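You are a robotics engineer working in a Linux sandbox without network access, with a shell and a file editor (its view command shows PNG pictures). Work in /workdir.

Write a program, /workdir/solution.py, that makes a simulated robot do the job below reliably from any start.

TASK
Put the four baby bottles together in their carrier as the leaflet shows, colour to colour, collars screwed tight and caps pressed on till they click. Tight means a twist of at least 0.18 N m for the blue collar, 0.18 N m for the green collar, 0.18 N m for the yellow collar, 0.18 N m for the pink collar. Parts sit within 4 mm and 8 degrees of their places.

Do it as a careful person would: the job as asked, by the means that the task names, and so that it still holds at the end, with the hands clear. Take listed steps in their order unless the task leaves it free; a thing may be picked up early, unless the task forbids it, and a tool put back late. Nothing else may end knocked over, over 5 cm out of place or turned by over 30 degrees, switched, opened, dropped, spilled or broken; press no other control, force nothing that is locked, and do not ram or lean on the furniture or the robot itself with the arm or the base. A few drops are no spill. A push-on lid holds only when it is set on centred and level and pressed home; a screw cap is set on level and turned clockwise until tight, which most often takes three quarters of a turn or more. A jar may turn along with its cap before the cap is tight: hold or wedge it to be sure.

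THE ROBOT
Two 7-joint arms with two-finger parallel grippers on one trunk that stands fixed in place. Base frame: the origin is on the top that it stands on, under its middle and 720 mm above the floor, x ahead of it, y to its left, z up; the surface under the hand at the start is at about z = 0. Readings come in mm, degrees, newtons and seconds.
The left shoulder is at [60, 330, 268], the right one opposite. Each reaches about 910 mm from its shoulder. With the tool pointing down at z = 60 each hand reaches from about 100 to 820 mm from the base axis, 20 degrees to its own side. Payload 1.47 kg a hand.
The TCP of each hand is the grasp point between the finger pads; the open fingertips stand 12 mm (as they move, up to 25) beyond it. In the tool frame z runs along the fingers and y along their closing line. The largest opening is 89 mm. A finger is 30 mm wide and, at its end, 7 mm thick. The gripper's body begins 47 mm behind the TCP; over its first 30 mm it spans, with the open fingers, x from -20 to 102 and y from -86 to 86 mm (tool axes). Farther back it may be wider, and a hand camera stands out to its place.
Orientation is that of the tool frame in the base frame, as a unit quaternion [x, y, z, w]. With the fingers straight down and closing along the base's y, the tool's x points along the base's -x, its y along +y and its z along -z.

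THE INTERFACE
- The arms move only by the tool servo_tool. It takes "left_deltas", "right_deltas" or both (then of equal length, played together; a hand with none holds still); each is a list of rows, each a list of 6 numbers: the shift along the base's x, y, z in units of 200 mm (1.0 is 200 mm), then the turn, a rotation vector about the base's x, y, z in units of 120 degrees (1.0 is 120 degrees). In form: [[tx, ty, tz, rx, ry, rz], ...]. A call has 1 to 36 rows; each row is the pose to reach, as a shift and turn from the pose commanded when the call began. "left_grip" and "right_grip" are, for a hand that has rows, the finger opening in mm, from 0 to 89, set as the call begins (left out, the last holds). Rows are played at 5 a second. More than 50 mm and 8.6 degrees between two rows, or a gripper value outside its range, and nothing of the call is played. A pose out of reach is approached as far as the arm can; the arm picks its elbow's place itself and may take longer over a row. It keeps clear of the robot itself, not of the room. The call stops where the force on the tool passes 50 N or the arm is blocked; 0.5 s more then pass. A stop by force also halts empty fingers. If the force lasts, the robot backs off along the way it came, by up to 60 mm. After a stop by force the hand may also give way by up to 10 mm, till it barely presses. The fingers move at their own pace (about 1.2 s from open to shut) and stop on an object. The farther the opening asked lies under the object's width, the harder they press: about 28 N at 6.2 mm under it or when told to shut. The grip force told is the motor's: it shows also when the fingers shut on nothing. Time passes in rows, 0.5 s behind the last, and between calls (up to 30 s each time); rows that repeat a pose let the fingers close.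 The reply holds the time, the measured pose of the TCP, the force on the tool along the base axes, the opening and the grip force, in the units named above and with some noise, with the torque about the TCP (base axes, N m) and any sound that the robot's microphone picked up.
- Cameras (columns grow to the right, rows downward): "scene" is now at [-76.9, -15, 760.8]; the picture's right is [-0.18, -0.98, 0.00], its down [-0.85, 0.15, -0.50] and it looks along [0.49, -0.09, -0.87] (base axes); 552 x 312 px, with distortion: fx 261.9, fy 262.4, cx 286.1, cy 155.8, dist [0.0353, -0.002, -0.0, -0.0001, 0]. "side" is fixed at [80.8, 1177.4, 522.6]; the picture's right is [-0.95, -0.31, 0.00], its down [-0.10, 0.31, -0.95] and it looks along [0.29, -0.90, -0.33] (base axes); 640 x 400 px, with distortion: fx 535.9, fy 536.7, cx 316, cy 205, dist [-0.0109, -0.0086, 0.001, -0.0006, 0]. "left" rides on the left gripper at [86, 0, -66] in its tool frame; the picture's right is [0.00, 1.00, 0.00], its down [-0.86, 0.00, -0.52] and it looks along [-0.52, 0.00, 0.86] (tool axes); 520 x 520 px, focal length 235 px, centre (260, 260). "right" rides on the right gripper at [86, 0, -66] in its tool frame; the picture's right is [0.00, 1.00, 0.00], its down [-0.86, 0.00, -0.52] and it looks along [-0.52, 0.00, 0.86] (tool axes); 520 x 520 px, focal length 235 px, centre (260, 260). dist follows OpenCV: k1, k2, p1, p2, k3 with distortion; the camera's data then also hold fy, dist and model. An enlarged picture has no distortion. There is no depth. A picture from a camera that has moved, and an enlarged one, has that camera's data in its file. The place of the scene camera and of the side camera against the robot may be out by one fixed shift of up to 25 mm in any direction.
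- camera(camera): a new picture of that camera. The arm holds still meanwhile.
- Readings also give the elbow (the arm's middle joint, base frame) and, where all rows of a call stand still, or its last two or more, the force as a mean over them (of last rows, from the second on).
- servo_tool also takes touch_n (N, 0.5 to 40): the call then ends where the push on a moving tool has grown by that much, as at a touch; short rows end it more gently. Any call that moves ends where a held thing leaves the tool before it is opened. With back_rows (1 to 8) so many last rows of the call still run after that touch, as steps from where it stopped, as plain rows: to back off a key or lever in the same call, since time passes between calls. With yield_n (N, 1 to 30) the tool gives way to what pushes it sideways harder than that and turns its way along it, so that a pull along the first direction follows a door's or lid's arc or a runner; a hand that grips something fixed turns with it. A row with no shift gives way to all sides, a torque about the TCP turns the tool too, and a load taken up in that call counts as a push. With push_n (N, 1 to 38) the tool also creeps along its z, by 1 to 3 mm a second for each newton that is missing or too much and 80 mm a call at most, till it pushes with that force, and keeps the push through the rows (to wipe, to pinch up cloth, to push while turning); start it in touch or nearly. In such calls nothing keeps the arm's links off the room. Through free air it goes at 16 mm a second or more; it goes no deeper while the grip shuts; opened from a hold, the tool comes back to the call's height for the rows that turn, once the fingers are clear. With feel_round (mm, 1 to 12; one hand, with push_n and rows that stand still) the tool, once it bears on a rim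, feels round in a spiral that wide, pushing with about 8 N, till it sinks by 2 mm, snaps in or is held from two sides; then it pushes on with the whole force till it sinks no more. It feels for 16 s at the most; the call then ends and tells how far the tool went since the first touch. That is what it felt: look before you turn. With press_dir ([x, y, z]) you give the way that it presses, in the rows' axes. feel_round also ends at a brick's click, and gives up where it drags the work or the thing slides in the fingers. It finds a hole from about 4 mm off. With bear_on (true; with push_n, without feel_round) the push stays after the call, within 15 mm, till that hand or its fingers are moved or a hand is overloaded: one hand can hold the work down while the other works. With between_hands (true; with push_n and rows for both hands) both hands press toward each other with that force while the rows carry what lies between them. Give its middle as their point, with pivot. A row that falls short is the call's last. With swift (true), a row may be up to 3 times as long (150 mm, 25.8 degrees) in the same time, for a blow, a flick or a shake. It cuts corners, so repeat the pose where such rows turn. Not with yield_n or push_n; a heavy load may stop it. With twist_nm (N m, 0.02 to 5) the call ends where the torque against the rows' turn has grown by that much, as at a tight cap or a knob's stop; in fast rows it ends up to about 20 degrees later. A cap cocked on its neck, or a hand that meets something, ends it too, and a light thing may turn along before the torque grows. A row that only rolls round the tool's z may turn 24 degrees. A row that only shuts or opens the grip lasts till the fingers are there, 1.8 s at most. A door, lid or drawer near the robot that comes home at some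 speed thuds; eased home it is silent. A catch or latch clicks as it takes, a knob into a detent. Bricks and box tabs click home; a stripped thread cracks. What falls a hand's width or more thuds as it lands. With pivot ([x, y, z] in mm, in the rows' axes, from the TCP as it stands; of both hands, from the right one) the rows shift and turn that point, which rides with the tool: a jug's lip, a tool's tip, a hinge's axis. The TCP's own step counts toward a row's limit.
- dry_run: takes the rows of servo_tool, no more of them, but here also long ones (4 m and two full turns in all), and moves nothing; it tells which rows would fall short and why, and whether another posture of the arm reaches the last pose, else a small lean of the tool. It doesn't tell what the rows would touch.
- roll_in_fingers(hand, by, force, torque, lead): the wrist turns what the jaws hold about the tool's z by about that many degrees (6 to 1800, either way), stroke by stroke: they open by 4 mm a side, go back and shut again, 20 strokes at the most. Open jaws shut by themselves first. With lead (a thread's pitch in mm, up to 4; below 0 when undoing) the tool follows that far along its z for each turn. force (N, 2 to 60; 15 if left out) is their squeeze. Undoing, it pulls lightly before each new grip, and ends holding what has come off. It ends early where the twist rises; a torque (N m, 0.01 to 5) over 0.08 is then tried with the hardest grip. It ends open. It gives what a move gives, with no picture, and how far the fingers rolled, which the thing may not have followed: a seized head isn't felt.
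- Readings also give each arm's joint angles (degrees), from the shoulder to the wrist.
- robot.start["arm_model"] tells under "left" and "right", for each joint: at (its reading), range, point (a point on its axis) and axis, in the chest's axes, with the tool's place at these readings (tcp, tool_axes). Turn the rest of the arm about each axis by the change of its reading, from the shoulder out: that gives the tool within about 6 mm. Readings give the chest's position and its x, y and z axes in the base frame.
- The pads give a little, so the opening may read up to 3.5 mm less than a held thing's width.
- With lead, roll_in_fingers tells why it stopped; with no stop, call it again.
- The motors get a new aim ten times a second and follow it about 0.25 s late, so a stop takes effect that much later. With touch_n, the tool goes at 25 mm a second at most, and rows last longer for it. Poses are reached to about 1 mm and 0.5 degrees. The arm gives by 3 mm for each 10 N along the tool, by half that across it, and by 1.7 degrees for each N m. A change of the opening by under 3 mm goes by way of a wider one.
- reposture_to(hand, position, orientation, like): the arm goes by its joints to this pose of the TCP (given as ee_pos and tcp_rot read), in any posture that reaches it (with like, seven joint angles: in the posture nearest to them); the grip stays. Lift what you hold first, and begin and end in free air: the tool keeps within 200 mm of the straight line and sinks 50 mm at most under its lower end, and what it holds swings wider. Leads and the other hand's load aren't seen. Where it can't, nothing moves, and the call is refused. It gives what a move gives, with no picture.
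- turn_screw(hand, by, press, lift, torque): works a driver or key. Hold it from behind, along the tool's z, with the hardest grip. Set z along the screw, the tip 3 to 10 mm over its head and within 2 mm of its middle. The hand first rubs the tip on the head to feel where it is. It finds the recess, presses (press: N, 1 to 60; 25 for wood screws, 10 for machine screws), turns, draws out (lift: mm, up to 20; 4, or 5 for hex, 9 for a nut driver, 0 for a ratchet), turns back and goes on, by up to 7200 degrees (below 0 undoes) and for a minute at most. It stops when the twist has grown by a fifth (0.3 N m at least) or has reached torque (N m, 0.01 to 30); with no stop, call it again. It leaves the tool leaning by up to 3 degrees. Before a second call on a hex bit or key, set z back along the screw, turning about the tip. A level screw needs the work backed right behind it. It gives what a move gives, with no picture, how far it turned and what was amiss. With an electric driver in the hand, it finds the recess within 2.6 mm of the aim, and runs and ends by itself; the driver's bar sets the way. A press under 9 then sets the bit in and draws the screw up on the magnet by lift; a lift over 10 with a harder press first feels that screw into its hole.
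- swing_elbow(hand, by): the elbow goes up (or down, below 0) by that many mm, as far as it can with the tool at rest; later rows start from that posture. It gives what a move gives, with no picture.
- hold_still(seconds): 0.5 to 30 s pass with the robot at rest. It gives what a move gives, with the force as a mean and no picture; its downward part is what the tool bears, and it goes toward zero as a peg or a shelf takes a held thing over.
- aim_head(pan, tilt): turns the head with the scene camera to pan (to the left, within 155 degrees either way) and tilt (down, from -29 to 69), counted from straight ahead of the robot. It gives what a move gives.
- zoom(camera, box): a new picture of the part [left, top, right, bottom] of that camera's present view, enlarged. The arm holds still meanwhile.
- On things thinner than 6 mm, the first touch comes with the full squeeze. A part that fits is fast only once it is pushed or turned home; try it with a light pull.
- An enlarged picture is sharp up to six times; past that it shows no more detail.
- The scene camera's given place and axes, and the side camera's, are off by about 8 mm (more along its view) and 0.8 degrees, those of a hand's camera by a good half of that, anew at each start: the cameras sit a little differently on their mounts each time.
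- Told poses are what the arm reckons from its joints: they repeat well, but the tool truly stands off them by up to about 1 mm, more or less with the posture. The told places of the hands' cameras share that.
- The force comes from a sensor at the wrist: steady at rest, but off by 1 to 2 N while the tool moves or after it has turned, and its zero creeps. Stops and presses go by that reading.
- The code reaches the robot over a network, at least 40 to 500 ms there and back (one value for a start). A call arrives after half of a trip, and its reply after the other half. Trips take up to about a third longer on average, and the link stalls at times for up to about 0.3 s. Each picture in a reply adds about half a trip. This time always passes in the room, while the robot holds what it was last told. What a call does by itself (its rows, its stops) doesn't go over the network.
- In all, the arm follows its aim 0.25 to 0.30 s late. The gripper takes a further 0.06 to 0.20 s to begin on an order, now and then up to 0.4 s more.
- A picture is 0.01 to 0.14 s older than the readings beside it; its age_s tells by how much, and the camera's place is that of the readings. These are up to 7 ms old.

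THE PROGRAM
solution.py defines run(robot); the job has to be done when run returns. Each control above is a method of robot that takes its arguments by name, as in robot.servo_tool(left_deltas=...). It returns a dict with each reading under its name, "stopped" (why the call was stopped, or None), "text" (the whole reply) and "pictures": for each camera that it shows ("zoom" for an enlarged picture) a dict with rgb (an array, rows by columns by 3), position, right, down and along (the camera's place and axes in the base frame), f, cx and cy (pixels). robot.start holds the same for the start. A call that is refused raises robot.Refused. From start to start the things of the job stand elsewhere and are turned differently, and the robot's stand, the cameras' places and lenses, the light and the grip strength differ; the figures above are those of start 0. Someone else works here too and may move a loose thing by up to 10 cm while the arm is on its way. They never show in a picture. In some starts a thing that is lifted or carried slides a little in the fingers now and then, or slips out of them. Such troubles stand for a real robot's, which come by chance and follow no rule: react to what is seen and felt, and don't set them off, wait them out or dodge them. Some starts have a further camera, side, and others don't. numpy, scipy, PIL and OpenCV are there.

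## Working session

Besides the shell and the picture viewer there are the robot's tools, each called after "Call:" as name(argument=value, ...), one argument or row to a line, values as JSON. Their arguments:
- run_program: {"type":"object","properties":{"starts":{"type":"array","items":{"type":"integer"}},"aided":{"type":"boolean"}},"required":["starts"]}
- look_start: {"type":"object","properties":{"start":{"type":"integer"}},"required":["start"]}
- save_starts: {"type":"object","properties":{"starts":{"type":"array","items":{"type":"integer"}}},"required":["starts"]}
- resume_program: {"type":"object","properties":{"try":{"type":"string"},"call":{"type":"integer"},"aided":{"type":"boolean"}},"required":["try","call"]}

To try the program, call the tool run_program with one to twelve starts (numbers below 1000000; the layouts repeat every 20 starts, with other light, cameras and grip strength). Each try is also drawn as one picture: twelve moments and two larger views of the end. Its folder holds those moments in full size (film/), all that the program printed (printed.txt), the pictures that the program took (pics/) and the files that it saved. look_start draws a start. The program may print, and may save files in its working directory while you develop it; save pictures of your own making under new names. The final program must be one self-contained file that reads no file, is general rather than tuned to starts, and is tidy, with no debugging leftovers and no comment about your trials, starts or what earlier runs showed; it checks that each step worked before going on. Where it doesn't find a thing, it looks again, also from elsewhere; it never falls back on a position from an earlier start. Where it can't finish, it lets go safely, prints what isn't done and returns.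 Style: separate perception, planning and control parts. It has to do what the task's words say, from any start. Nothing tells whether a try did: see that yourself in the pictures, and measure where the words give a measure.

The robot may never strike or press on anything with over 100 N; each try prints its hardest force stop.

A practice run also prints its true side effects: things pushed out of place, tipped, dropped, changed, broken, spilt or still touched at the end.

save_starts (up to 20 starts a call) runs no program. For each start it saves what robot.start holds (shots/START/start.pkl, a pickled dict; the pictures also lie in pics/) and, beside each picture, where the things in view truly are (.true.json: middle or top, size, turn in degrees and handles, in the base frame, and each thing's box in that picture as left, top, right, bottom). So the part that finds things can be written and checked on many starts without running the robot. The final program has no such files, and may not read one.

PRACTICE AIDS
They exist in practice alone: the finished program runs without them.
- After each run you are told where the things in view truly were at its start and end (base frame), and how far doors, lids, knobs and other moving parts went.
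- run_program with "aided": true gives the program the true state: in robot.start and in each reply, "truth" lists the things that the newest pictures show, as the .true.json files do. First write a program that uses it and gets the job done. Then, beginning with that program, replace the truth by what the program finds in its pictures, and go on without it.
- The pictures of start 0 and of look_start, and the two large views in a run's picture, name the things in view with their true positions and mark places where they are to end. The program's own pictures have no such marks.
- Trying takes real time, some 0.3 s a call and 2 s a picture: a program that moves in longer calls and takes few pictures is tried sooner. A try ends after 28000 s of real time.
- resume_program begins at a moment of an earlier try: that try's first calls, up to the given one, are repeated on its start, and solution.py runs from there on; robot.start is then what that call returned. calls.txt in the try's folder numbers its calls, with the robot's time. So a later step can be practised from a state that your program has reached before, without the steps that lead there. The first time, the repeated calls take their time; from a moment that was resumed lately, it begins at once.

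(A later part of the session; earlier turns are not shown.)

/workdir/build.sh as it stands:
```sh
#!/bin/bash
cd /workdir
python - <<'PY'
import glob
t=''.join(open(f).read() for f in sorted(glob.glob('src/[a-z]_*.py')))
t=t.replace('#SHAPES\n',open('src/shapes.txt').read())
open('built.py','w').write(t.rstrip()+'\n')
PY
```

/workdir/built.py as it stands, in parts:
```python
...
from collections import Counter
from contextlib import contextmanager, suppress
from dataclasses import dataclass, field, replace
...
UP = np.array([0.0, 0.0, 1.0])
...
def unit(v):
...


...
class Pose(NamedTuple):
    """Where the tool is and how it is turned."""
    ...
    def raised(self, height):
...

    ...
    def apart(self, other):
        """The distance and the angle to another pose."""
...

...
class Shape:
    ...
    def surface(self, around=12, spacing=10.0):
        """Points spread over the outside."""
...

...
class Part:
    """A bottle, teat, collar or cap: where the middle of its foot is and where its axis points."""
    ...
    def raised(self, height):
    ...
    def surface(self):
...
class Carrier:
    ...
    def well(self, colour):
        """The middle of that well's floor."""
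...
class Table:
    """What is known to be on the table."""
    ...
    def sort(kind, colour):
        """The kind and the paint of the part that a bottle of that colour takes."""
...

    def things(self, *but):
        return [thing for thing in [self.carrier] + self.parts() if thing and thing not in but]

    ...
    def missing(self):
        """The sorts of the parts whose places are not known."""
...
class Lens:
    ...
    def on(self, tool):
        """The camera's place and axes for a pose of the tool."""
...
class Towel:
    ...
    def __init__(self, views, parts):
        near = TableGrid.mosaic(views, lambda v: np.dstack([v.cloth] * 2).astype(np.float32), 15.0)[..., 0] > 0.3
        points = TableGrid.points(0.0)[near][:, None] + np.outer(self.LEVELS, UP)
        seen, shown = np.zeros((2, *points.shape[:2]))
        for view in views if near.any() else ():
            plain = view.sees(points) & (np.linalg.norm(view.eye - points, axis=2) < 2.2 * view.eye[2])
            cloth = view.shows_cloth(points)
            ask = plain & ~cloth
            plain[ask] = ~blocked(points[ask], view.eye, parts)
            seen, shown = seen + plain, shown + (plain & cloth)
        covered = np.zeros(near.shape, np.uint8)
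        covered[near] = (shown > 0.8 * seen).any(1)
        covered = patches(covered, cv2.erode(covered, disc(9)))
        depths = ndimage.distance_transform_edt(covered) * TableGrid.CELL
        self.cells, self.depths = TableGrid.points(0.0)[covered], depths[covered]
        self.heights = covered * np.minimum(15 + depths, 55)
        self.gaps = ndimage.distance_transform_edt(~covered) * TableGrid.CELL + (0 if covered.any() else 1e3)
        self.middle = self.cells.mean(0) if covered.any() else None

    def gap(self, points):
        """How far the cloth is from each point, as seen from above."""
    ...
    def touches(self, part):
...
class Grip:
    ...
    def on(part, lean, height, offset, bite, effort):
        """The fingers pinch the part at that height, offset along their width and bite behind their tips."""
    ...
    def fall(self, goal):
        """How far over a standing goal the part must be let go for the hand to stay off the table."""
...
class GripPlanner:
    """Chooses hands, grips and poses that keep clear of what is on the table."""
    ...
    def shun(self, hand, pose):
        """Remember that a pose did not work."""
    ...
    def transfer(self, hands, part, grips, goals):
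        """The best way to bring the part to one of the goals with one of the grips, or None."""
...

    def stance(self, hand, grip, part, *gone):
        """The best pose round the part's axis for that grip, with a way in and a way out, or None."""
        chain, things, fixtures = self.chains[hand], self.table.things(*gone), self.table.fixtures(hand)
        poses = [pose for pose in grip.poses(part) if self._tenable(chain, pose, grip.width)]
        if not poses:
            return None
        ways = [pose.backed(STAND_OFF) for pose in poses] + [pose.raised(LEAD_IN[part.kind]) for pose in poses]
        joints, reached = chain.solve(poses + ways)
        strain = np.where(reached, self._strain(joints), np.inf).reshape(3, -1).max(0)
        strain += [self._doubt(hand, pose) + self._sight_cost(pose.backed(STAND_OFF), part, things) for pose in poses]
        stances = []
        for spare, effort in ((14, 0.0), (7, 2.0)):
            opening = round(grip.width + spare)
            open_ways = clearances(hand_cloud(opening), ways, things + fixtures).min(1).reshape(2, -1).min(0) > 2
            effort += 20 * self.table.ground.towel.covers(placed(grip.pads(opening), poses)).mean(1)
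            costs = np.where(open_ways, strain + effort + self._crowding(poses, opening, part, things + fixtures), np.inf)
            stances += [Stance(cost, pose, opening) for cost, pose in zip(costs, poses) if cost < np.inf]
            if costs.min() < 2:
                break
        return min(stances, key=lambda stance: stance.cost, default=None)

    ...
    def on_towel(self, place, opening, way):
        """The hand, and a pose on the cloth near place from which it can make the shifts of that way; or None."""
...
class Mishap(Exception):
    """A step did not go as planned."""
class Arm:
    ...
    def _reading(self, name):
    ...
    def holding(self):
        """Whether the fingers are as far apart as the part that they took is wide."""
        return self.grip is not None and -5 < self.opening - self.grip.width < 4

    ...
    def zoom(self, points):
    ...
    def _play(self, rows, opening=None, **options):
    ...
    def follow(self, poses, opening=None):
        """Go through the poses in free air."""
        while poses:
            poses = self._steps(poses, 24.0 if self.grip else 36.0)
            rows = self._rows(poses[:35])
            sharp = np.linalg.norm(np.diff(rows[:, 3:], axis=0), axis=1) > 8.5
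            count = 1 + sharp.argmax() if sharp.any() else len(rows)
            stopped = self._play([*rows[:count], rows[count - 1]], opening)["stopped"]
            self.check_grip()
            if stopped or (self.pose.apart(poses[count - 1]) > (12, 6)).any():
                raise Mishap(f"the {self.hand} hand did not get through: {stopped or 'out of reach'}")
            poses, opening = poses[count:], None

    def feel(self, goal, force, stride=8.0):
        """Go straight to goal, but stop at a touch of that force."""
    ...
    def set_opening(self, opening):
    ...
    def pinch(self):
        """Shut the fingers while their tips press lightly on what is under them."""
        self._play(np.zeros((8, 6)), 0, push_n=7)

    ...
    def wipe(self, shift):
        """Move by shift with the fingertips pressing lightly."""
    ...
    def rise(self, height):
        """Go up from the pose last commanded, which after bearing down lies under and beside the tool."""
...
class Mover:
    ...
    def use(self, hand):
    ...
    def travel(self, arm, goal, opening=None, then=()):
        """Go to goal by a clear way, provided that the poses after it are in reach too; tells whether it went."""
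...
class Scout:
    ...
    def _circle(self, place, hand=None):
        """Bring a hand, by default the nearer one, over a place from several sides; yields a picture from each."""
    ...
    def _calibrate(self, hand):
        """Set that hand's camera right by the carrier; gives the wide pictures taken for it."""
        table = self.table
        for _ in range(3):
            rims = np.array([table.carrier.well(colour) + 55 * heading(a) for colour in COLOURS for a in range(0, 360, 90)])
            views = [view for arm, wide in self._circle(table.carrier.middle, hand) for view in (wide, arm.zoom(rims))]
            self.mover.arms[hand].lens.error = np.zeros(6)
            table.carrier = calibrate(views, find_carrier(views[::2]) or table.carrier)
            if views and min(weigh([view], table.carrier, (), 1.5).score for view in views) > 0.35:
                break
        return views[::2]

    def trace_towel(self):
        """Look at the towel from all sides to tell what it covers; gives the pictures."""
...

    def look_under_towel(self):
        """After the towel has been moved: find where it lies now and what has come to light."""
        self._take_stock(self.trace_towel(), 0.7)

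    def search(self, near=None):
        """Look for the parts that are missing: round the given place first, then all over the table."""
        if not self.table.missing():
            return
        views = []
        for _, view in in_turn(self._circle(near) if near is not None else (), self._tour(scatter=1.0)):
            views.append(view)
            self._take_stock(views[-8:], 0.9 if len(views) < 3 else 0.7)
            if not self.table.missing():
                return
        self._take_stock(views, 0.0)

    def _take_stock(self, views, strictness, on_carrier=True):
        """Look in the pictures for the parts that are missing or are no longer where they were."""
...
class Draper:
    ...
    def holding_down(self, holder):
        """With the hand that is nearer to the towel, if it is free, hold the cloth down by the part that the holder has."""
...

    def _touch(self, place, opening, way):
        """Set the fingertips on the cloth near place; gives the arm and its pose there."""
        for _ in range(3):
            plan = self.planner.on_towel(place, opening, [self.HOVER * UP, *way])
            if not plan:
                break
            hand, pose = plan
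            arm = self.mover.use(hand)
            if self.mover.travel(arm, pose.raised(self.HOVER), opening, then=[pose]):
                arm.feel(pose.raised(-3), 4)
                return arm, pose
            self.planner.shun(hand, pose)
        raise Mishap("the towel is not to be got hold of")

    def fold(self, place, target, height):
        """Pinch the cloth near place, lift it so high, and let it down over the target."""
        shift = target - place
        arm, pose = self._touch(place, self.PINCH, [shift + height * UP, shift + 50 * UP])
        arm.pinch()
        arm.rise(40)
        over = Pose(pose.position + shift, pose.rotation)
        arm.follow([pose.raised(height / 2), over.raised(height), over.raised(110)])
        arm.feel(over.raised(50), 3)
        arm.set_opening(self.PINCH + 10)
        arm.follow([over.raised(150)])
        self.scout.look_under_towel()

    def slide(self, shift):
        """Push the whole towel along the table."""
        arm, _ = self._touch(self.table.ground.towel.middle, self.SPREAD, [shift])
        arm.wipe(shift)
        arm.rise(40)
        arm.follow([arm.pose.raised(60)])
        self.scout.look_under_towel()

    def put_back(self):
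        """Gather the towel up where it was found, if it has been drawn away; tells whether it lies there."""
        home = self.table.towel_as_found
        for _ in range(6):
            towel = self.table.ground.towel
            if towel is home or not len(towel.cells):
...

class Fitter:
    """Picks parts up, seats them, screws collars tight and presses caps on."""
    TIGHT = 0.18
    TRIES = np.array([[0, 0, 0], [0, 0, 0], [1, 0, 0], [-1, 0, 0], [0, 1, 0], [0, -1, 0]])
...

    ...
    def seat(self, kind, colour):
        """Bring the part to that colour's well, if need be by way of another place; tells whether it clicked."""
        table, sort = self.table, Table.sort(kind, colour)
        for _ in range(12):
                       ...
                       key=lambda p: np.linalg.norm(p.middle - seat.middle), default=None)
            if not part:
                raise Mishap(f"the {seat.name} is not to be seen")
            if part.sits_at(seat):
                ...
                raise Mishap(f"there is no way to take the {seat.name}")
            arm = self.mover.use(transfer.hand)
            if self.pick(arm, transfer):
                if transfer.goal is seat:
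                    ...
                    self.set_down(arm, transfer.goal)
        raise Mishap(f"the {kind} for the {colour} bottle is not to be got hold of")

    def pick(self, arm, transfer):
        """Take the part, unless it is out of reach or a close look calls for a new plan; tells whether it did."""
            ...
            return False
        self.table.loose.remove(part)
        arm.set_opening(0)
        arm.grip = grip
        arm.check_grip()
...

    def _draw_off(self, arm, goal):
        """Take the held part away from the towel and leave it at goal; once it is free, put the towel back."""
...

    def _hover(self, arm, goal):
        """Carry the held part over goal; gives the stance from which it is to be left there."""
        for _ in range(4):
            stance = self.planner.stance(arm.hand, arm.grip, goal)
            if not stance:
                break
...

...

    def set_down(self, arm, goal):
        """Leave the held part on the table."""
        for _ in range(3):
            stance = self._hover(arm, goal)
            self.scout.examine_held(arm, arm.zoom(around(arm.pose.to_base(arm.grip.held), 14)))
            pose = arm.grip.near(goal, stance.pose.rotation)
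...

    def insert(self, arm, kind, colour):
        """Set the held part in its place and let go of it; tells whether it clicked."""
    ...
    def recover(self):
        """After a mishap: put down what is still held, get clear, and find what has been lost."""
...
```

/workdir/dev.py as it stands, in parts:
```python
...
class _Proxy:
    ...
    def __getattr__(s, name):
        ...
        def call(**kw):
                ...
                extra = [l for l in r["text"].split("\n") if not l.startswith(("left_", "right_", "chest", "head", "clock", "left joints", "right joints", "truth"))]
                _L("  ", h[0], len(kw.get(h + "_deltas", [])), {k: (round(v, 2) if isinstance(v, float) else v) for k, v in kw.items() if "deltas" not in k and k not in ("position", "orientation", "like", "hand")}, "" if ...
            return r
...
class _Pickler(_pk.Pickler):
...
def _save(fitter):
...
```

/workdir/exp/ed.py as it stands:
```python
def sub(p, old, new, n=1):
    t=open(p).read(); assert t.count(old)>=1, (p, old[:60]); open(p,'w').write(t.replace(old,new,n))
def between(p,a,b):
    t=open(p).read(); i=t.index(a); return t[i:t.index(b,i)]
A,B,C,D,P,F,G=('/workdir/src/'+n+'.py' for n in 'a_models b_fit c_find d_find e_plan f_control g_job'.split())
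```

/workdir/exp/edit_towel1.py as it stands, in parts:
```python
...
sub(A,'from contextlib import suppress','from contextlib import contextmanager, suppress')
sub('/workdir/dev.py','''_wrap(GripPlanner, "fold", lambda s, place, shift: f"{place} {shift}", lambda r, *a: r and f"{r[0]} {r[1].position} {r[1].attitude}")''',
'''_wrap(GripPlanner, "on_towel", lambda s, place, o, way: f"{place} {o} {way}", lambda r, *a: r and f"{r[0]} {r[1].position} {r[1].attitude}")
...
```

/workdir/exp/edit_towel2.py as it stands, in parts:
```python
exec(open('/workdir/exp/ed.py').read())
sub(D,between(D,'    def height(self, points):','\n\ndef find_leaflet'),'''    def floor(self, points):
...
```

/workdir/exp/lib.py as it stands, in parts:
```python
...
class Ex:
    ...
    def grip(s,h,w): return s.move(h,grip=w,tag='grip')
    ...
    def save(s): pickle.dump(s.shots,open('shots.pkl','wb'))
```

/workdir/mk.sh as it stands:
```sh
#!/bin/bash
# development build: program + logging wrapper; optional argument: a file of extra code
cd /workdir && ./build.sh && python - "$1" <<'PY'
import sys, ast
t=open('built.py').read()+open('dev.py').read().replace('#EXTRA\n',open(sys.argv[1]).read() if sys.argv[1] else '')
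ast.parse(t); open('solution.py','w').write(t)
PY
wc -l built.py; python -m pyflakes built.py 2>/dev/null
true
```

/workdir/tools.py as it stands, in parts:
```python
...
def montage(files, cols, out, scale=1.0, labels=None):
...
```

View /workdir/view/a.png

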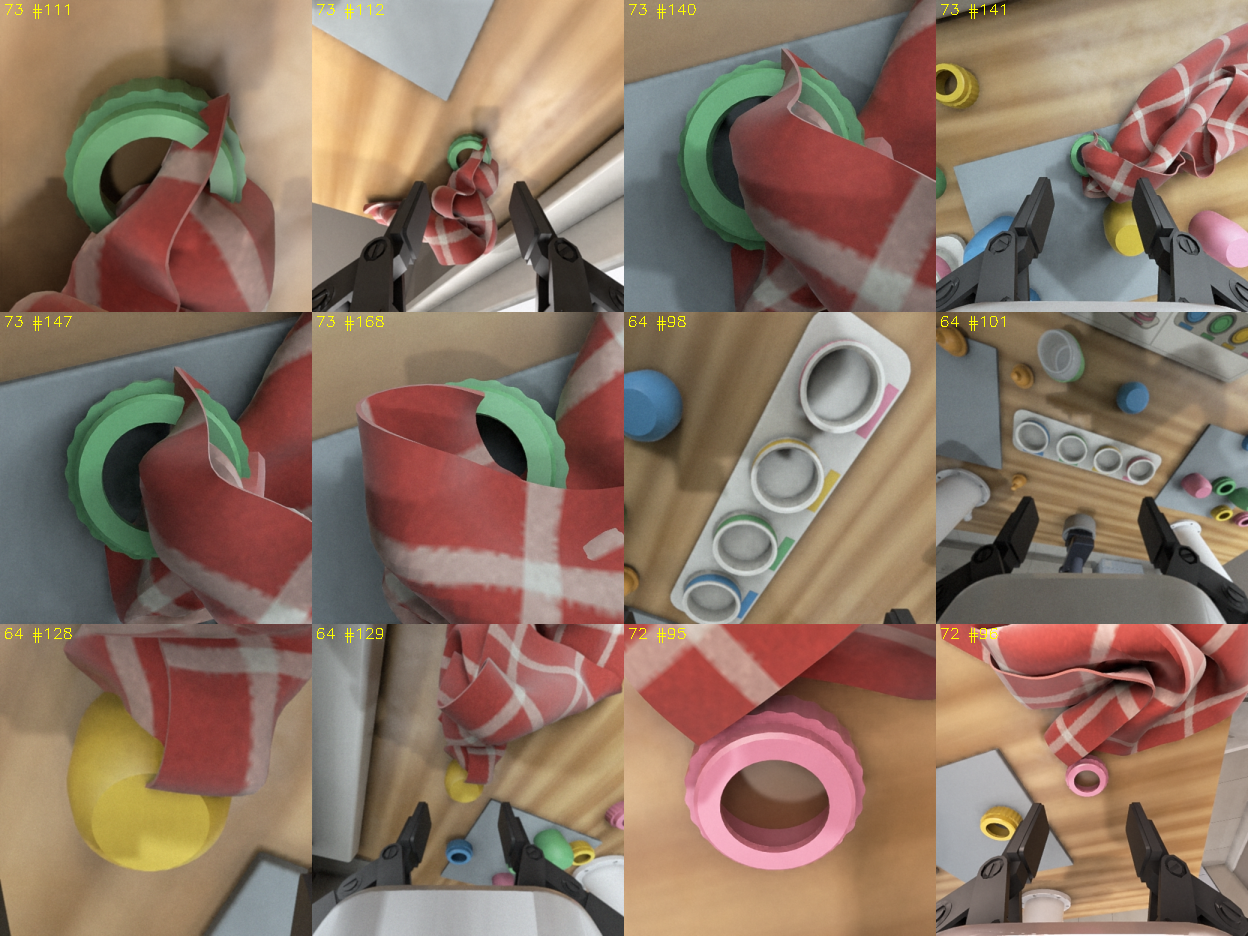

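```bash
cd /workdir && cat > exp/edit_towel3.py <<'E'
exec(open('/workdir/exp/ed.py').read())
sub(D,'''        self.middle = self.cells.mean(0) if covered.any() else None
''','''        self.middle = self.cells.mean(0) if covered.any() else None
        self.disturbed = False
''')
sub(P,'''    def stance(self, hand, grip, part, *gone):
        """The best pose round the part's axis for that grip, with a way in and a way out, or None."""''',
'''    def stance(self, hand, grip, part, *gone, like=None):
        """The best pose round the part's axis for that grip, with a way in and a way out, or None.

        Where like gives a pose, those that are turned little from it come first."""''')
sub(P,'''        stances = []
        for spare''','''        strain += [like.apart(pose)[1] / 10 if like else 0.0 for pose in poses]
        stances = []
        for spare''')
sub(F,'''        """Whether the fingers are as far apart as the part that they took is wide."""
        return self.grip is not None and -5 < self.opening - self.grip.width < 4''',
'''        """Whether the fingers press, and are as far apart as the part that they took is wide."""
        return self.grip is not None and -5 < self.opening - self.grip.width < 4 and self._reading("gripper_force") > 2''')
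sub(F,'> (12, 6)).any()','> (22, 8)).any()')
sub(F,'''        """Shut the fingers while their tips press lightly on what is under them."""
        self._play(np.zeros((8, 6)), 0, push_n=7)''','''        """Shut the fingers while their tips press lightly on what is under them; tells whether they caught some of it."""
        self._play(np.zeros((8, 6)), 0, push_n=7)
        self.rise(40)
        return self.opening > 0.8''')
sub(G,between(G,'    def look_under_towel(self):','    def search('),'''    def review_towel(self):
        """If the towel has been disturbed, find where it lies now and what has come to light."""
        if self.table.ground.towel.disturbed:
            self._take_stock(self.trace_towel(), 0.7)

''')
sub(G,between(G,'    def _touch(self, place','class Fitter:'),'''    def _touch(self, place, opening, way):
        """Set the fingertips on the cloth near place; gives the arm and its pose there."""
        for _ in range(3):
            plan = self.planner.on_towel(place, opening, [self.HOVER * UP, *way])
            if not plan:
                break
            hand, pose = plan
            arm = self.mover.use(hand)
            self.planner.shun(hand, pose)
            if self.mover.travel(arm, pose.raised(self.HOVER), opening, then=[pose]):
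                self.table.ground.towel.disturbed = True
                arm.feel(pose.raised(-3), 4)
                return arm, pose
        raise Mishap("the towel is not to be reached")

    def fold(self, place, shift, height):
        """Pinch the cloth near place, lift it so high, and let it down that much farther on."""
        for _ in range(4):
            arm, pose = self._touch(place, self.PINCH, [shift + height * UP, shift + 50 * UP])
            over = Pose(pose.position + shift, pose.rotation)
            caught = arm.pinch()
            try:
                if caught:
                    arm.follow([pose.raised(max(height / 2, self.HOVER)), over.raised(height), over.raised(self.HOVER)])
                    arm.feel(over.raised(50), 3)
                    return
            finally:
                arm.set_opening(self.PINCH + 10)
                arm.follow([arm.pose.raised(70)])
        raise Mishap("the towel is not to be got hold of")

    def slide(self, shift):
        """Push the whole towel along the table."""
        arm, _ = self._touch(self.table.ground.towel.middle, self.SPREAD, [shift])
        arm.wipe(shift)
        arm.rise(40)
        arm.follow([arm.pose.raised(60)])

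    def put_back(self):
        """Gather the towel up where it was found, if it has been drawn away; tells whether it lies there."""
        home = self.table.towel_as_found
        for _ in range(8):
            self.scout.review_towel()
            towel = self.table.ground.towel
            if towel is home or not len(towel.cells):
                return towel is home
            miss, strays = home.middle - towel.middle, home.gap(towel.cells)
            if np.linalg.norm(miss) < 18 and strays.max() < 90:
                return True
            with suppress(Mishap):
                if strays.max() > 70:
                    tail = towel.cells[strays.argmax()]
                    self.fold(tail, home.middle - 20 * unit(miss) - tail, 300)
                else:
                    self.slide(miss)
        return False


''')
sub(G,between(G,'        table, sort = self.table, Table.sort(kind, colour)','            if not part:\n'),'''        table = self.table
        for _ in range(12):
            parts, seat = self._locate(Table.sort(kind, colour)), table.seat(kind, colour)
            part = min(parts, key=lambda p: np.linalg.norm(p.middle - seat.middle), default=None)
''')
sub(G,between(G,'            arm = self.mover.use(transfer.hand)\n            if self.pick','        raise Mishap(f"the {kind} for the'),'''            arm, entangled = self.mover.use(transfer.hand), table.ground.towel.touches(transfer.part)
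            if not self.pick(arm, transfer):
                continue
            if transfer.goal is seat:
                return self.insert(arm, kind, colour)
            with self.draper.holding_down(arm) if entangled else nullcontext():
                self.set_down(arm, transfer.goal, arm.pose if entangled else None)
''')
sub(G,'''    def pick(self, arm, transfer):''','''    def _locate(self, sort):
        """The loose parts of that sort; if none is known, look for one."""
        table = self.table
        if table.ground.towel.disturbed:
            self.scout.review_towel()
            if not all(map(table.ground.towel.touches, table.loose_parts(sort))):
                self.draper.put_back()
        if not table.loose_parts(sort):
            self.scout.search()
        return table.loose_parts(sort)

    def pick(self, arm, transfer):''')
sub(A,'''    def things(self, *but):''','''    def loose_parts(self, sort):
        return [part for part in self.loose if (part.kind, part.colour) == sort]

    def things(self, *but):''')
sub(G,'''        self.table.loose.remove(part)
        arm.set_opening(0)''','''        self.table.loose.remove(part)
        self.table.ground.towel.disturbed |= self.table.ground.towel.touches(part)
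        arm.set_opening(0)''')
sub(G,between(G,'    def _draw_off(self','    def _hover('),'')
sub(G,'def _hover(self, arm, goal):','def _hover(self, arm, goal, like=None):')
sub(G,'''            stance = self.planner.stance(arm.hand, arm.grip, goal)
            if not stance:''','''            stance = self.planner.stance(arm.hand, arm.grip, goal, like=like)
            if not stance:''')
sub(G,'''    def set_down(self, arm, goal):
        """Leave the held part on the table."""
        for _ in range(3):
            stance = self._hover(arm, goal)
''','''    def set_down(self, arm, goal, like=None):
        """Leave the held part on the table, with the hand turned like that pose if one is given."""
        for _ in range(3):
            goal = goal.raised(arm.grip.fall(goal))
            stance = self._hover(arm, goal, like)
''')
sub(A,'contextmanager, suppress','contextmanager, nullcontext, suppress')
sub('/workdir/dev.py','"w", r[h + "_gripper_width"],','"w", r[h + "_gripper_width"], round(r[h + "_gripper_force"]),')
E
python exp/edit_towel3.py && cat > exp/e18.py <<'E'
def _variant(tag):
    for k in range(50):
        try: _os.mkdir(f"/tmp/variant_{tag}_{k}"); return k
        except FileExistsError: pass
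class _Free(Exception): pass
_nt = GripPlanner.next_transfer
def _nt2(s, part, seat):
    if not s.table.ground.towel.touches(part) and part.tilt < 20: raise _Free
    return _nt(s, part, seat)
GripPlanner.next_transfer = _nt2
def _free(table, fitter, kind, colour):
    table.seat = lambda k, c: Part(*Table.sort(k, c), table.carrier.well(c) + 104 * UP)
    for _ in range(5):
        try: fitter.seat(kind, colour)
        except _Free: print("free", kind, colour); break
        except Mishap as m: print("Setback", m); fitter.recover()
    del table.seat
def _shoot(fitter, tag):
    t = fitter.table.ground.towel; views = []
    for arm, v in fitter.scout._circle(t.middle):
        views += [v, arm.zoom(np.r_[t.cells, t.cells + 50 * UP])]
    for v in views: v.paints = v.tones = None
    with open(f"views_{tag}.pkl", "wb") as f: _Pickler(f).dump(views)
def assemble(table, fitter):
    scout, draper = fitter.scout, fitter.draper
    _save(fitter)
    if table.missing():
        v = _variant("e18"); t = table.ground.towel
        tip = t.cells[t.cells[:, 1].argmax()]; out = unit(tip - t.middle)
        print("variant", v, "tip", tip, "middle", t.middle)
        if v == 0: draper.fold(tip, -60 * out, 90)
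        if v == 1: draper.fold(tip, -110 * out, 130)
        if v == 2: draper.fold(tip, -170 * out, 280)
        if v == 3: draper.fold(tip, np.array([-110., -90, 0]), 160)
        _shoot(fitter, "a"); _save(fitter)
        raise _Abort
    part = min(table.loose, key=lambda p: table.ground.towel.gap(p.surface()).mean())
    _free(table, fitter, part.kind, part.colour)
    print("put back", draper.put_back()); raise _Abort
E
./mk.sh exp/e18.py
```

```text
2442 built.py
```

Call:
run_program(
  starts=[82,93,139,159,179,199],
)

```text
start 82: the program ran to its end; ended at 183 s after 146 calls; force stops 0; side effects: none; picture: runs/032_start82/film.png
truly, at the start (base frame, mm): bottle carrier middle [325.0, -22.0, 15.0], turned -90.0 degrees; blue baby bottle middle [379.0, 285.0, 63.0], turned -105.0 degrees; rubber teat middle [533.0, 426.0, 22.0], turned -51.0 degrees; green baby bottle middle [485.0, 358.0, 55.0], turned 95.0 degrees; rubber teat middle [191.0, 139.0, 22.0], turned -27.0 degrees; yellow baby bottle middle [388.0, 461.0, 55.0], turned -75.0 degrees; rubber teat middle [219.0, 381.0, 30.0], turned 90.0 degrees; pink baby bottle middle [302.0, 381.0, 63.0], turned -90.0 degrees; rubber teat middle [60.0, 183.0, 22.0], turned -100.0 degrees; blue collar middle [237.0, -257.0, 18.0], turned 90.0 degrees; blue bottle cap middle [223.0, -147.0, 23.0], turned -81.0 degrees; green collar middle [453.0, -433.0, 14.0], turned 14.0 degrees; green bottle cap middle [511.0, -268.0, 23.0], turned 158.0 degrees; yellow collar middle [323.0, -348.0, 18.0], turned -97.0 degrees; yellow bottle cap middle [441.0, -38.0, 23.0], turned -104.0 degrees; pink collar middle [429.0, -515.0, 10.0], turned 49.0 degrees
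truly, at the end (base frame, mm): bottle carrier middle [325.0, -22.0, 15.0], turned -90.0 degrees; blue baby bottle middle [379.0, 285.0, 63.0], turned -105.0 degrees; rubber teat middle [533.0, 426.0, 22.0], turned -51.0 degrees; green baby bottle middle [485.0, 358.0, 55.0], turned 95.0 degrees; rubber teat middle [191.0, 139.0, 22.0], turned -27.0 degrees; yellow baby bottle middle [388.0, 461.0, 55.0], turned -75.0 degrees; rubber teat middle [219.0, 381.0, 30.0], turned 90.0 degrees; pink baby bottle middle [302.0, 381.0, 63.0], turned -90.0 degrees; rubber teat middle [60.0, 183.0, 22.0], turned -100.0 degrees; blue collar middle [237.0, -257.0, 18.0], turned 90.0 degrees; blue bottle cap middle [223.0, -147.0, 23.0], turned -81.0 degrees; green collar middle [453.0, -433.0, 14.0], turned 14.0 degrees; green bottle cap middle [511.0, -268.0, 23.0], turned 158.0 degrees; yellow collar middle [323.0, -348.0, 18.0], turned -97.0 degrees; yellow bottle cap middle [441.0, -38.0, 23.0], turned -104.0 degrees; pink collar middle [429.0, -515.0, 10.0], turned 49.0 degrees
variant 0 tip [ 524. -480.    0.] middle [ 468.6 -588.4    0. ]
ABORTED by the development limits
calls 146 pics 56 clock 183 real 365 cpu 16 MB 499 cpus 2

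start 93: the program ran to its end; ended at 369 s after 234 calls; force stops 0; side effects: red towel was pushed out of place; picture: runs/032_start93/film.png
truly, at the start (base frame, mm): bottle carrier middle [359.0, 13.0, 15.0], turned -90.0 degrees; blue baby bottle middle [486.0, 24.0, 55.0], turned 62.0 degrees; rubber teat middle [366.0, 336.0, 30.0], turned 91.0 degrees; green baby bottle middle [438.0, 398.0, 63.0], turned 9.0 degrees; rubber teat middle [482.0, 320.0, 30.0], turned -94.0 degrees; yellow baby bottle middle [631.0, 323.0, 55.0], turned -98.0 degrees; rubber teat middle [282.0, 417.0, 30.0], turned 91.0 degrees; pink baby bottle middle [365.0, 419.0, 63.0], turned -89.0 degrees; rubber teat middle [185.0, 368.0, 22.0], turned 7.0 degrees; blue collar middle [287.0, -207.0, 18.0], turned 90.0 degrees; blue bottle cap middle [385.0, -214.0, 31.0], turned -39.0 degrees; green collar middle [535.0, -447.0, 13.0], turned -136.0 degrees; green bottle cap middle [476.0, -127.0, 23.0], turned -149.0 degrees; yellow collar middle [581.0, -205.0, 10.0], turned -125.0 degrees; yellow bottle cap middle [369.0, -365.0, 31.0], turned -72.0 degrees; pink collar middle [187.0, -120.0, 10.0], turned -113.0 degrees
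truly, at the end (base frame, mm): bottle carrier middle [359.0, 13.0, 15.0], turned -90.0 degrees; blue baby bottle middle [486.0, 24.0, 55.0], turned 62.0 degrees; rubber teat middle [366.0, 336.0, 30.0], turned 91.0 degrees; green baby bottle middle [438.0, 398.0, 63.0], turned 9.0 degrees; rubber teat middle [482.0, 320.0, 30.0], turned -94.0 degrees; yellow baby bottle middle [631.0, 323.0, 55.0], turned -98.0 degrees; rubber teat middle [282.0, 417.0, 30.0], turned 91.0 degrees; pink baby bottle middle [365.0, 419.0, 63.0], turned -89.0 degrees; rubber teat middle [185.0, 368.0, 22.0], turned 7.0 degrees; blue collar middle [287.0, -207.0, 18.0], turned 90.0 degrees; blue bottle cap middle [385.0, -214.0, 31.0], turned -39.0 degrees; green collar middle [480.0, 133.0, 10.0], turned -141.0 degrees; green bottle cap middle [476.0, -127.0, 23.0], turned -149.0 degrees; yellow collar middle [581.0, -205.0, 10.0], turned -125.0 degrees; yellow bottle cap middle [369.0, -365.0, 31.0], turned -72.0 degrees; pink collar middle [187.0, -120.0, 10.0], turned -113.0 degrees
free collar green
put back True
ABORTED by the development limits
calls 234 pics 70 clock 368 real 887 cpu 28 MB 449 cpus 2

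start 139: the program ran to its end; ended at 181 s after 109 calls; force stops 0; side effects: none; picture: runs/032_start139/film.png
truly, at the start (base frame, mm): bottle carrier middle [370.0, -70.0, 15.0], turned -90.0 degrees; blue baby bottle middle [456.0, 207.0, 63.0], turned 145.0 degrees; rubber teat middle [574.0, 402.0, 22.0], turned -95.0 degrees; green baby bottle middle [480.0, -61.0, 55.0], turned -98.0 degrees; rubber teat middle [558.0, 265.0, 22.0], turned 38.0 degrees; yellow baby bottle middle [232.0, 65.0, 55.0], turned 104.0 degrees; rubber teat middle [173.0, 135.0, 22.0], turned 108.0 degrees; pink baby bottle middle [370.0, 333.0, 63.0], turned -90.0 degrees; rubber teat middle [462.0, 71.0, 22.0], turned -93.0 degrees; blue collar middle [486.0, -276.0, 15.0], turned -23.0 degrees; blue bottle cap middle [563.0, -329.0, 23.0], turned -5.0 degrees; green collar middle [416.0, -468.0, 18.0], turned 4.0 degrees; green bottle cap middle [262.0, -229.0, 23.0], turned 97.0 degrees; yellow collar middle [399.0, -603.0, 10.0], turned 83.0 degrees; yellow bottle cap middle [374.0, -277.0, 31.0], turned 1.0 degrees; pink bottle cap middle [509.0, -464.0, 27.0], turned 67.0 degrees
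truly, at the end (base frame, mm): bottle carrier middle [370.0, -70.0, 15.0], turned -90.0 degrees; blue baby bottle middle [456.0, 207.0, 63.0], turned 145.0 degrees; rubber teat middle [574.0, 402.0, 22.0], turned -95.0 degrees; green baby bottle middle [480.0, -61.0, 55.0], turned -98.0 degrees; rubber teat middle [558.0, 265.0, 22.0], turned 38.0 degrees; yellow baby bottle middle [232.0, 65.0, 55.0], turned 104.0 degrees; rubber teat middle [173.0, 135.0, 22.0], turned 108.0 degrees; pink baby bottle middle [370.0, 333.0, 63.0], turned -90.0 degrees; rubber teat middle [462.0, 71.0, 22.0], turned -93.0 degrees; blue collar middle [486.0, -276.0, 15.0], turned -23.0 degrees; blue bottle cap middle [563.0, -329.0, 23.0], turned -5.0 degrees; green collar middle [416.0, -468.0, 18.0], turned 4.0 degrees; green bottle cap middle [262.0, -229.0, 23.0], turned 97.0 degrees; yellow collar middle [399.0, -603.0, 10.0], turned 83.0 degrees; yellow bottle cap middle [374.0, -277.0, 31.0], turned 1.0 degrees; pink bottle cap middle [509.0, -464.0, 27.0], turned 67.0 degrees
variant 4 tip [ 556. -512.    0.] middle [ 525.9 -650.2    0. ]
ABORTED by the development limits
calls 109 pics 40 clock 179 real 252 cpu 15 MB 426 cpus 2

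start 159: the program ran to its end; ended at 241 s after 128 calls; force stops 0; side effects: none; picture: runs/032_start159/film.png
truly, at the start (base frame, mm): bottle carrier middle [370.0, -70.0, 15.0], turned -90.0 degrees; blue baby bottle middle [456.0, 207.0, 63.0], turned 145.0 degrees; rubber teat middle [574.0, 402.0, 22.0], turned -95.0 degrees; green baby bottle middle [480.0, -61.0, 55.0], turned -98.0 degrees; rubber teat middle [558.0, 265.0, 22.0], turned 38.0 degrees; yellow baby bottle middle [232.0, 65.0, 55.0], turned 104.0 degrees; rubber teat middle [173.0, 135.0, 22.0], turned 108.0 degrees; pink baby bottle middle [370.0, 333.0, 63.0], turned -90.0 degrees; rubber teat middle [462.0, 71.0, 22.0], turned -93.0 degrees; blue collar middle [486.0, -276.0, 15.0], turned -23.0 degrees; blue bottle cap middle [563.0, -329.0, 23.0], turned -5.0 degrees; green collar middle [416.0, -468.0, 18.0], turned 4.0 degrees; green bottle cap middle [262.0, -229.0, 23.0], turned 97.0 degrees; yellow collar middle [399.0, -603.0, 10.0], turned 83.0 degrees; yellow bottle cap middle [374.0, -277.0, 31.0], turned 1.0 degrees; pink bottle cap middle [509.0, -464.0, 27.0], turned 67.0 degrees
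truly, at the end (base frame, mm): bottle carrier middle [370.0, -70.0, 15.0], turned -90.0 degrees; blue baby bottle middle [456.0, 207.0, 63.0], turned 145.0 degrees; rubber teat middle [574.0, 402.0, 22.0], turned -95.0 degrees; green baby bottle middle [480.0, -61.0, 55.0], turned -98.0 degrees; rubber teat middle [558.0, 265.0, 22.0], turned 38.0 degrees; yellow baby bottle middle [232.0, 65.0, 55.0], turned 104.0 degrees; rubber teat middle [173.0, 135.0, 22.0], turned 108.0 degrees; pink baby bottle middle [370.0, 333.0, 63.0], turned -90.0 degrees; rubber teat middle [462.0, 71.0, 22.0], turned -93.0 degrees; blue collar middle [486.0, -276.0, 15.0], turned -23.0 degrees; blue bottle cap middle [563.0, -329.0, 23.0], turned -5.0 degrees; green collar middle [416.0, -468.0, 18.0], turned 4.0 degrees; green bottle cap middle [262.0, -229.0, 23.0], turned 97.0 degrees; yellow collar middle [399.0, -603.0, 10.0], turned 83.0 degrees; yellow bottle cap middle [374.0, -277.0, 31.0], turned 1.0 degrees; pink collar middle [562.0, -597.0, 25.0], turned 22.0 degrees
variant 1 tip [ 556. -512.    0.] middle [ 526.3 -649.5    0. ]
ABORTED by the development limits
calls 128 pics 40 clock 239 real 539 cpu 13 MB 422 cpus 2

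start 179: the program ran to its end; ended at 197 s after 128 calls; force stops 0; side effects: none; picture: runs/032_start179/film.png
truly, at the start (base frame, mm): bottle carrier middle [370.0, -70.0, 15.0], turned -90.0 degrees; blue baby bottle middle [456.0, 207.0, 63.0], turned 145.0 degrees; rubber teat middle [574.0, 402.0, 22.0], turned -95.0 degrees; green baby bottle middle [480.0, -60.0, 55.0], turned -98.0 degrees; rubber teat middle [558.0, 265.0, 22.0], turned 38.0 degrees; yellow baby bottle middle [232.0, 65.0, 55.0], turned 104.0 degrees; rubber teat middle [173.0, 135.0, 22.0], turned 108.0 degrees; pink baby bottle middle [370.0, 333.0, 63.0], turned -90.0 degrees; rubber teat middle [462.0, 72.0, 22.0], turned -93.0 degrees; blue collar middle [486.0, -276.0, 15.0], turned -23.0 degrees; blue bottle cap middle [564.0, -329.0, 23.0], turned -5.0 degrees; green collar middle [416.0, -468.0, 18.0], turned 4.0 degrees; green bottle cap middle [262.0, -229.0, 23.0], turned 97.0 degrees; yellow collar middle [399.0, -603.0, 10.0], turned 83.0 degrees; yellow bottle cap middle [374.0, -277.0, 31.0], turned 1.0 degrees; pink collar middle [547.0, -567.0, 12.0], turned 47.0 degrees
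truly, at the end (base frame, mm): bottle carrier middle [370.0, -70.0, 15.0], turned -90.0 degrees; blue baby bottle middle [456.0, 207.0, 63.0], turned 145.0 degrees; rubber teat middle [574.0, 402.0, 22.0], turned -95.0 degrees; green baby bottle middle [480.0, -60.0, 55.0], turned -98.0 degrees; rubber teat middle [558.0, 265.0, 22.0], turned 38.0 degrees; yellow baby bottle middle [232.0, 65.0, 55.0], turned 104.0 degrees; rubber teat middle [173.0, 135.0, 22.0], turned 108.0 degrees; pink baby bottle middle [370.0, 333.0, 63.0], turned -90.0 degrees; rubber teat middle [462.0, 72.0, 22.0], turned -93.0 degrees; blue collar middle [486.0, -276.0, 15.0], turned -23.0 degrees; blue bottle cap middle [564.0, -329.0, 23.0], turned -5.0 degrees; green collar middle [416.0, -468.0, 18.0], turned 4.0 degrees; green bottle cap middle [262.0, -229.0, 23.0], turned 97.0 degrees; yellow collar middle [399.0, -603.0, 10.0], turned 83.0 degrees; yellow bottle cap middle [374.0, -277.0, 31.0], turned 1.0 degrees; pink collar middle [452.0, -604.0, 17.0], turned 143.0 degrees
variant 3 tip [ 556. -512.    0.] middle [ 526.6 -649.9    0. ]
ABORTED by the development limits
calls 128 pics 40 clock 196 real 472 cpu 13 MB 496 cpus 2

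start 199: the program ran to its end; ended at 219 s after 167 calls; force stops 0; side effects: red towel was pushed out of place; picture: runs/032_start199/film.png
truly, at the start (base frame, mm): bottle carrier middle [370.0, -70.0, 15.0], turned -90.0 degrees; blue baby bottle middle [456.0, 207.0, 63.0], turned 145.0 degrees; rubber teat middle [574.0, 402.0, 22.0], turned -95.0 degrees; green baby bottle middle [480.0, -61.0, 55.0], turned -98.0 degrees; rubber teat middle [558.0, 265.0, 22.0], turned 38.0 degrees; yellow baby bottle middle [232.0, 65.0, 55.0], turned 104.0 degrees; rubber teat middle [173.0, 135.0, 22.0], turned 108.0 degrees; pink baby bottle middle [370.0, 333.0, 63.0], turned -90.0 degrees; rubber teat middle [462.0, 71.0, 22.0], turned -93.0 degrees; blue collar middle [486.0, -276.0, 15.0], turned -23.0 degrees; blue bottle cap middle [563.0, -329.0, 23.0], turned -5.0 degrees; green collar middle [416.0, -468.0, 18.0], turned 4.0 degrees; green bottle cap middle [262.0, -229.0, 23.0], turned 97.0 degrees; yellow collar middle [399.0, -603.0, 10.0], turned 83.0 degrees; yellow bottle cap middle [374.0, -277.0, 31.0], turned 1.0 degrees; pink bottle cap middle [509.0, -464.0, 27.0], turned 67.0 degrees
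truly, at the end (base frame, mm): bottle carrier middle [370.0, -70.0, 15.0], turned -90.0 degrees; blue baby bottle middle [456.0, 207.0, 63.0], turned 145.0 degrees; rubber teat middle [574.0, 402.0, 22.0], turned -95.0 degrees; green baby bottle middle [480.0, -61.0, 55.0], turned -98.0 degrees; rubber teat middle [558.0, 265.0, 22.0], turned 38.0 degrees; yellow baby bottle middle [232.0, 65.0, 55.0], turned 104.0 degrees; rubber teat middle [173.0, 135.0, 22.0], turned 108.0 degrees; pink baby bottle middle [370.0, 333.0, 63.0], turned -90.0 degrees; rubber teat middle [462.0, 71.0, 22.0], turned -93.0 degrees; blue collar middle [486.0, -276.0, 15.0], turned -23.0 degrees; blue bottle cap middle [563.0, -329.0, 23.0], turned -5.0 degrees; green collar middle [416.0, -468.0, 18.0], turned 4.0 degrees; green bottle cap middle [262.0, -229.0, 23.0], turned 97.0 degrees; yellow collar middle [399.0, -603.0, 10.0], turned 83.0 degrees; yellow bottle cap middle [374.0, -277.0, 31.0], turned 1.0 degrees; pink collar middle [565.0, -717.0, 40.0], turned 53.0 degrees
variant 2 tip [ 556. -512.    0.] middle [ 527.3 -649.5    0. ]
ABORTED by the development limits
calls 167 pics 56 clock 219 real 523 cpu 15 MB 448 cpus 2
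```

```bash
cd /workdir && ./lg 032_start93 88 240 160 | grep "next_tr\|trace\|put_back\|on_towel\|push_n\|grip: 0\|MISH"; ./sm 032_start82; python - <<'E'
import sys,glob,os; sys.path.insert(0,'.')
import tools, numpy as np, cv2
from PIL import Image
ims=[];lab=[]
fs=sorted(glob.glob(f'runs/032_start93/pics/*right.png'),key=lambda f:int(os.path.basename(f).split('_')[0]))
print([os.path.basename(f)[:3] for f in fs])
for f in fs[-21:-17]+fs[-8:]: ims.append(np.array(Image.open(f).convert('RGB'))[0:380,70:450]); lab.append(f'{os.path.basename(f)[:3]}')
tools.montage(ims,4,'view/a.png',0.85,lab)
E
```

```text
#127 [161] trace_towel -> 4 views, middle [ 541.9 -564.1 0. ] cells 1420 touching []
#127 [161] next_transfer -> right green collar [ 535.2 -446.5 11.7] t2.2 lean 0 cost 2.2 open 63 goal [ 528. -324. 9.5] t0
#134 [186] r 1 {right_grip: 0.0} [ 531.7 -443.7 29. ] [138. 2. 9.] F [-0.1, 0.1, 0.4] Mz 0.01 w 49.2 20
#154 [214] trace_towel -> 4 views, middle [ 530.7 -497.2 0. ] cells 2296 touching [green collar]
#154 [214] next_transfer -> left green collar [ 528.9 -324. 9.5] t0.0 lean 28 cost 14.5 open 63 goal [480. 132. 9.5] t0
#163 [237] l 1 {left_grip: 0.0} [ 529.3 -323.1 33.2] [119. -2. 32.] F [0.1, -0.1, 0.2] Mz 0.0 w 49.2 21
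#166 [243] r 17 {right_grip: 0.0} [ 534. -424.8 90.3] [ 94. 4. -20.] F [-0.4, 0.4, -0.4] Mz 0.01 w 0.0 18
#168 [249] r 6 {push_n: 12, bear_on: True} [ 535.7 -423.4 29.7] [ 95. 4. -19.] F [-1.1, -1.5, 11.0] Mz 0.0 w 0.0 18
#195 [297] trace_towel -> 4 views, middle [ 538.4 -474.9 0. ] cells 2678 touching []
#195 [297] put_back home [ 541.9 -564.1 0. ] now [ 538.4 -474.9 0. ]
#195 [297] on_towel [ 568. -240. 0.] 36 [array([ 0., 0., 90.]), array([ -26.9, -304.1, 300. ]), array([ -26.9, -304.1, 50. ])]
#195 [297] on_towel -> right [ 568. -252. 24.2] [98.7 0. 0. ]
#199 [309] r 8 {push_n: 7, right_grip: 0.0} [ 569.5 -251.9 25.1] [99. -0. 0.] F [-2.1, -1.0, 7.7] Mz -0.03 w 2.8 22
#216 [336] trace_towel -> 4 views, middle [ 533.5 -580.6 0. ] cells 1242 touching []
#216 [336] on_towel [ 533.5 -580.6 0. ] 60 [array([ 0., 0., 90.]), array([ 8.4, 16.5, 0. ])]
#216 [336] on_towel -> right [ 532. -580. 20.8] [152.1 0. 0. ]
#220 [349] r 11 {push_n: 4} [ 541.4 -564.6 29.3] [152. -0. -0.] F [-0.8, -1.0, 3.9] Mz 0.01 w 60.5 1
#234 [368] trace_towel -> 4 views, middle [ 539.6 -567.6 0. ] cells 1237 touching []
#234 [368] put_back -> True miss [2.3 3.6 0. ]
#234 [368] put_back home [ 541.9 -564.1 0. ] now [ 539.6 -567.6 0. ]
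#118 [132] survey -> carrier [328.7 -22.4 -0. ] 89.8 leaflet [505. 26.2 0. ] missing [('collar', 'pink')] [('left', array([-2.8, 0.8, 4.8]), array([0.3, 0.1, 0.2])), ('ri
['000', '010', '013', '017', '020', '024', '028', '114', '122', '127', '132', '136', '140', '143', '150', '155', '171', '175', '178', '181', '218', '221', '225', '228', '242', '245', '248', '251', '261', '265', '268', '271']
```

View /workdir/view/a.png

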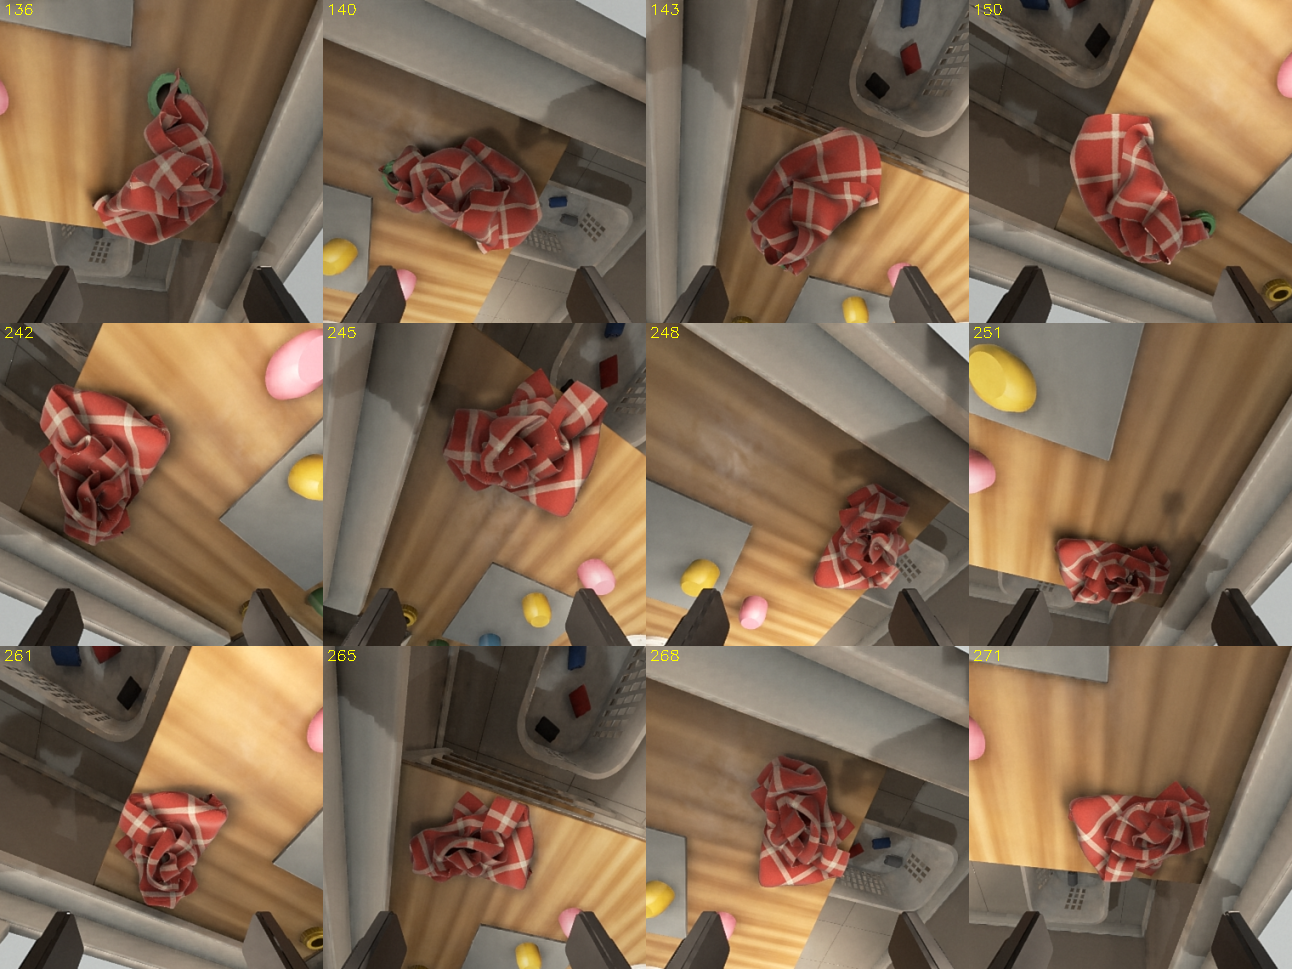

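```bash
cd /workdir && ls runs/032_start93/film; python - <<'E'
import sys,glob,os; sys.path.insert(0,'.')
import tools, numpy as np, cv2
from PIL import Image
print(Image.open('runs/032_start93/film.png').size)
ims=[];lab=[]
for s in (159,179,199,82):
    fs=sorted(glob.glob(f'runs/032_start{s}/pics/*zoom.png'),key=lambda f:int(os.path.basename(f).split('_')[0]))
    for f in fs[-4:]: ims.append(np.array(Image.open(f).convert('RGB'))); lab.append(f'{s} {os.path.basename(f)[:3]}')
tools.montage(ims,4,'view/a.png',0.6,lab)
im=Image.open('runs/032_start93/film.png'); w,h=im.size; im.crop((0,int(h*0.58),w,h)).save('view/b.png')
E
```

```text
00_0s.png
01_20s.png
02_48s.png
03_66s.png
04_90s.png
05_110s.png
06_139s.png
07_173s.png
08_220s.png
09_261s.png
10_324s.png
11_369s.png
(1280, 1000)
```

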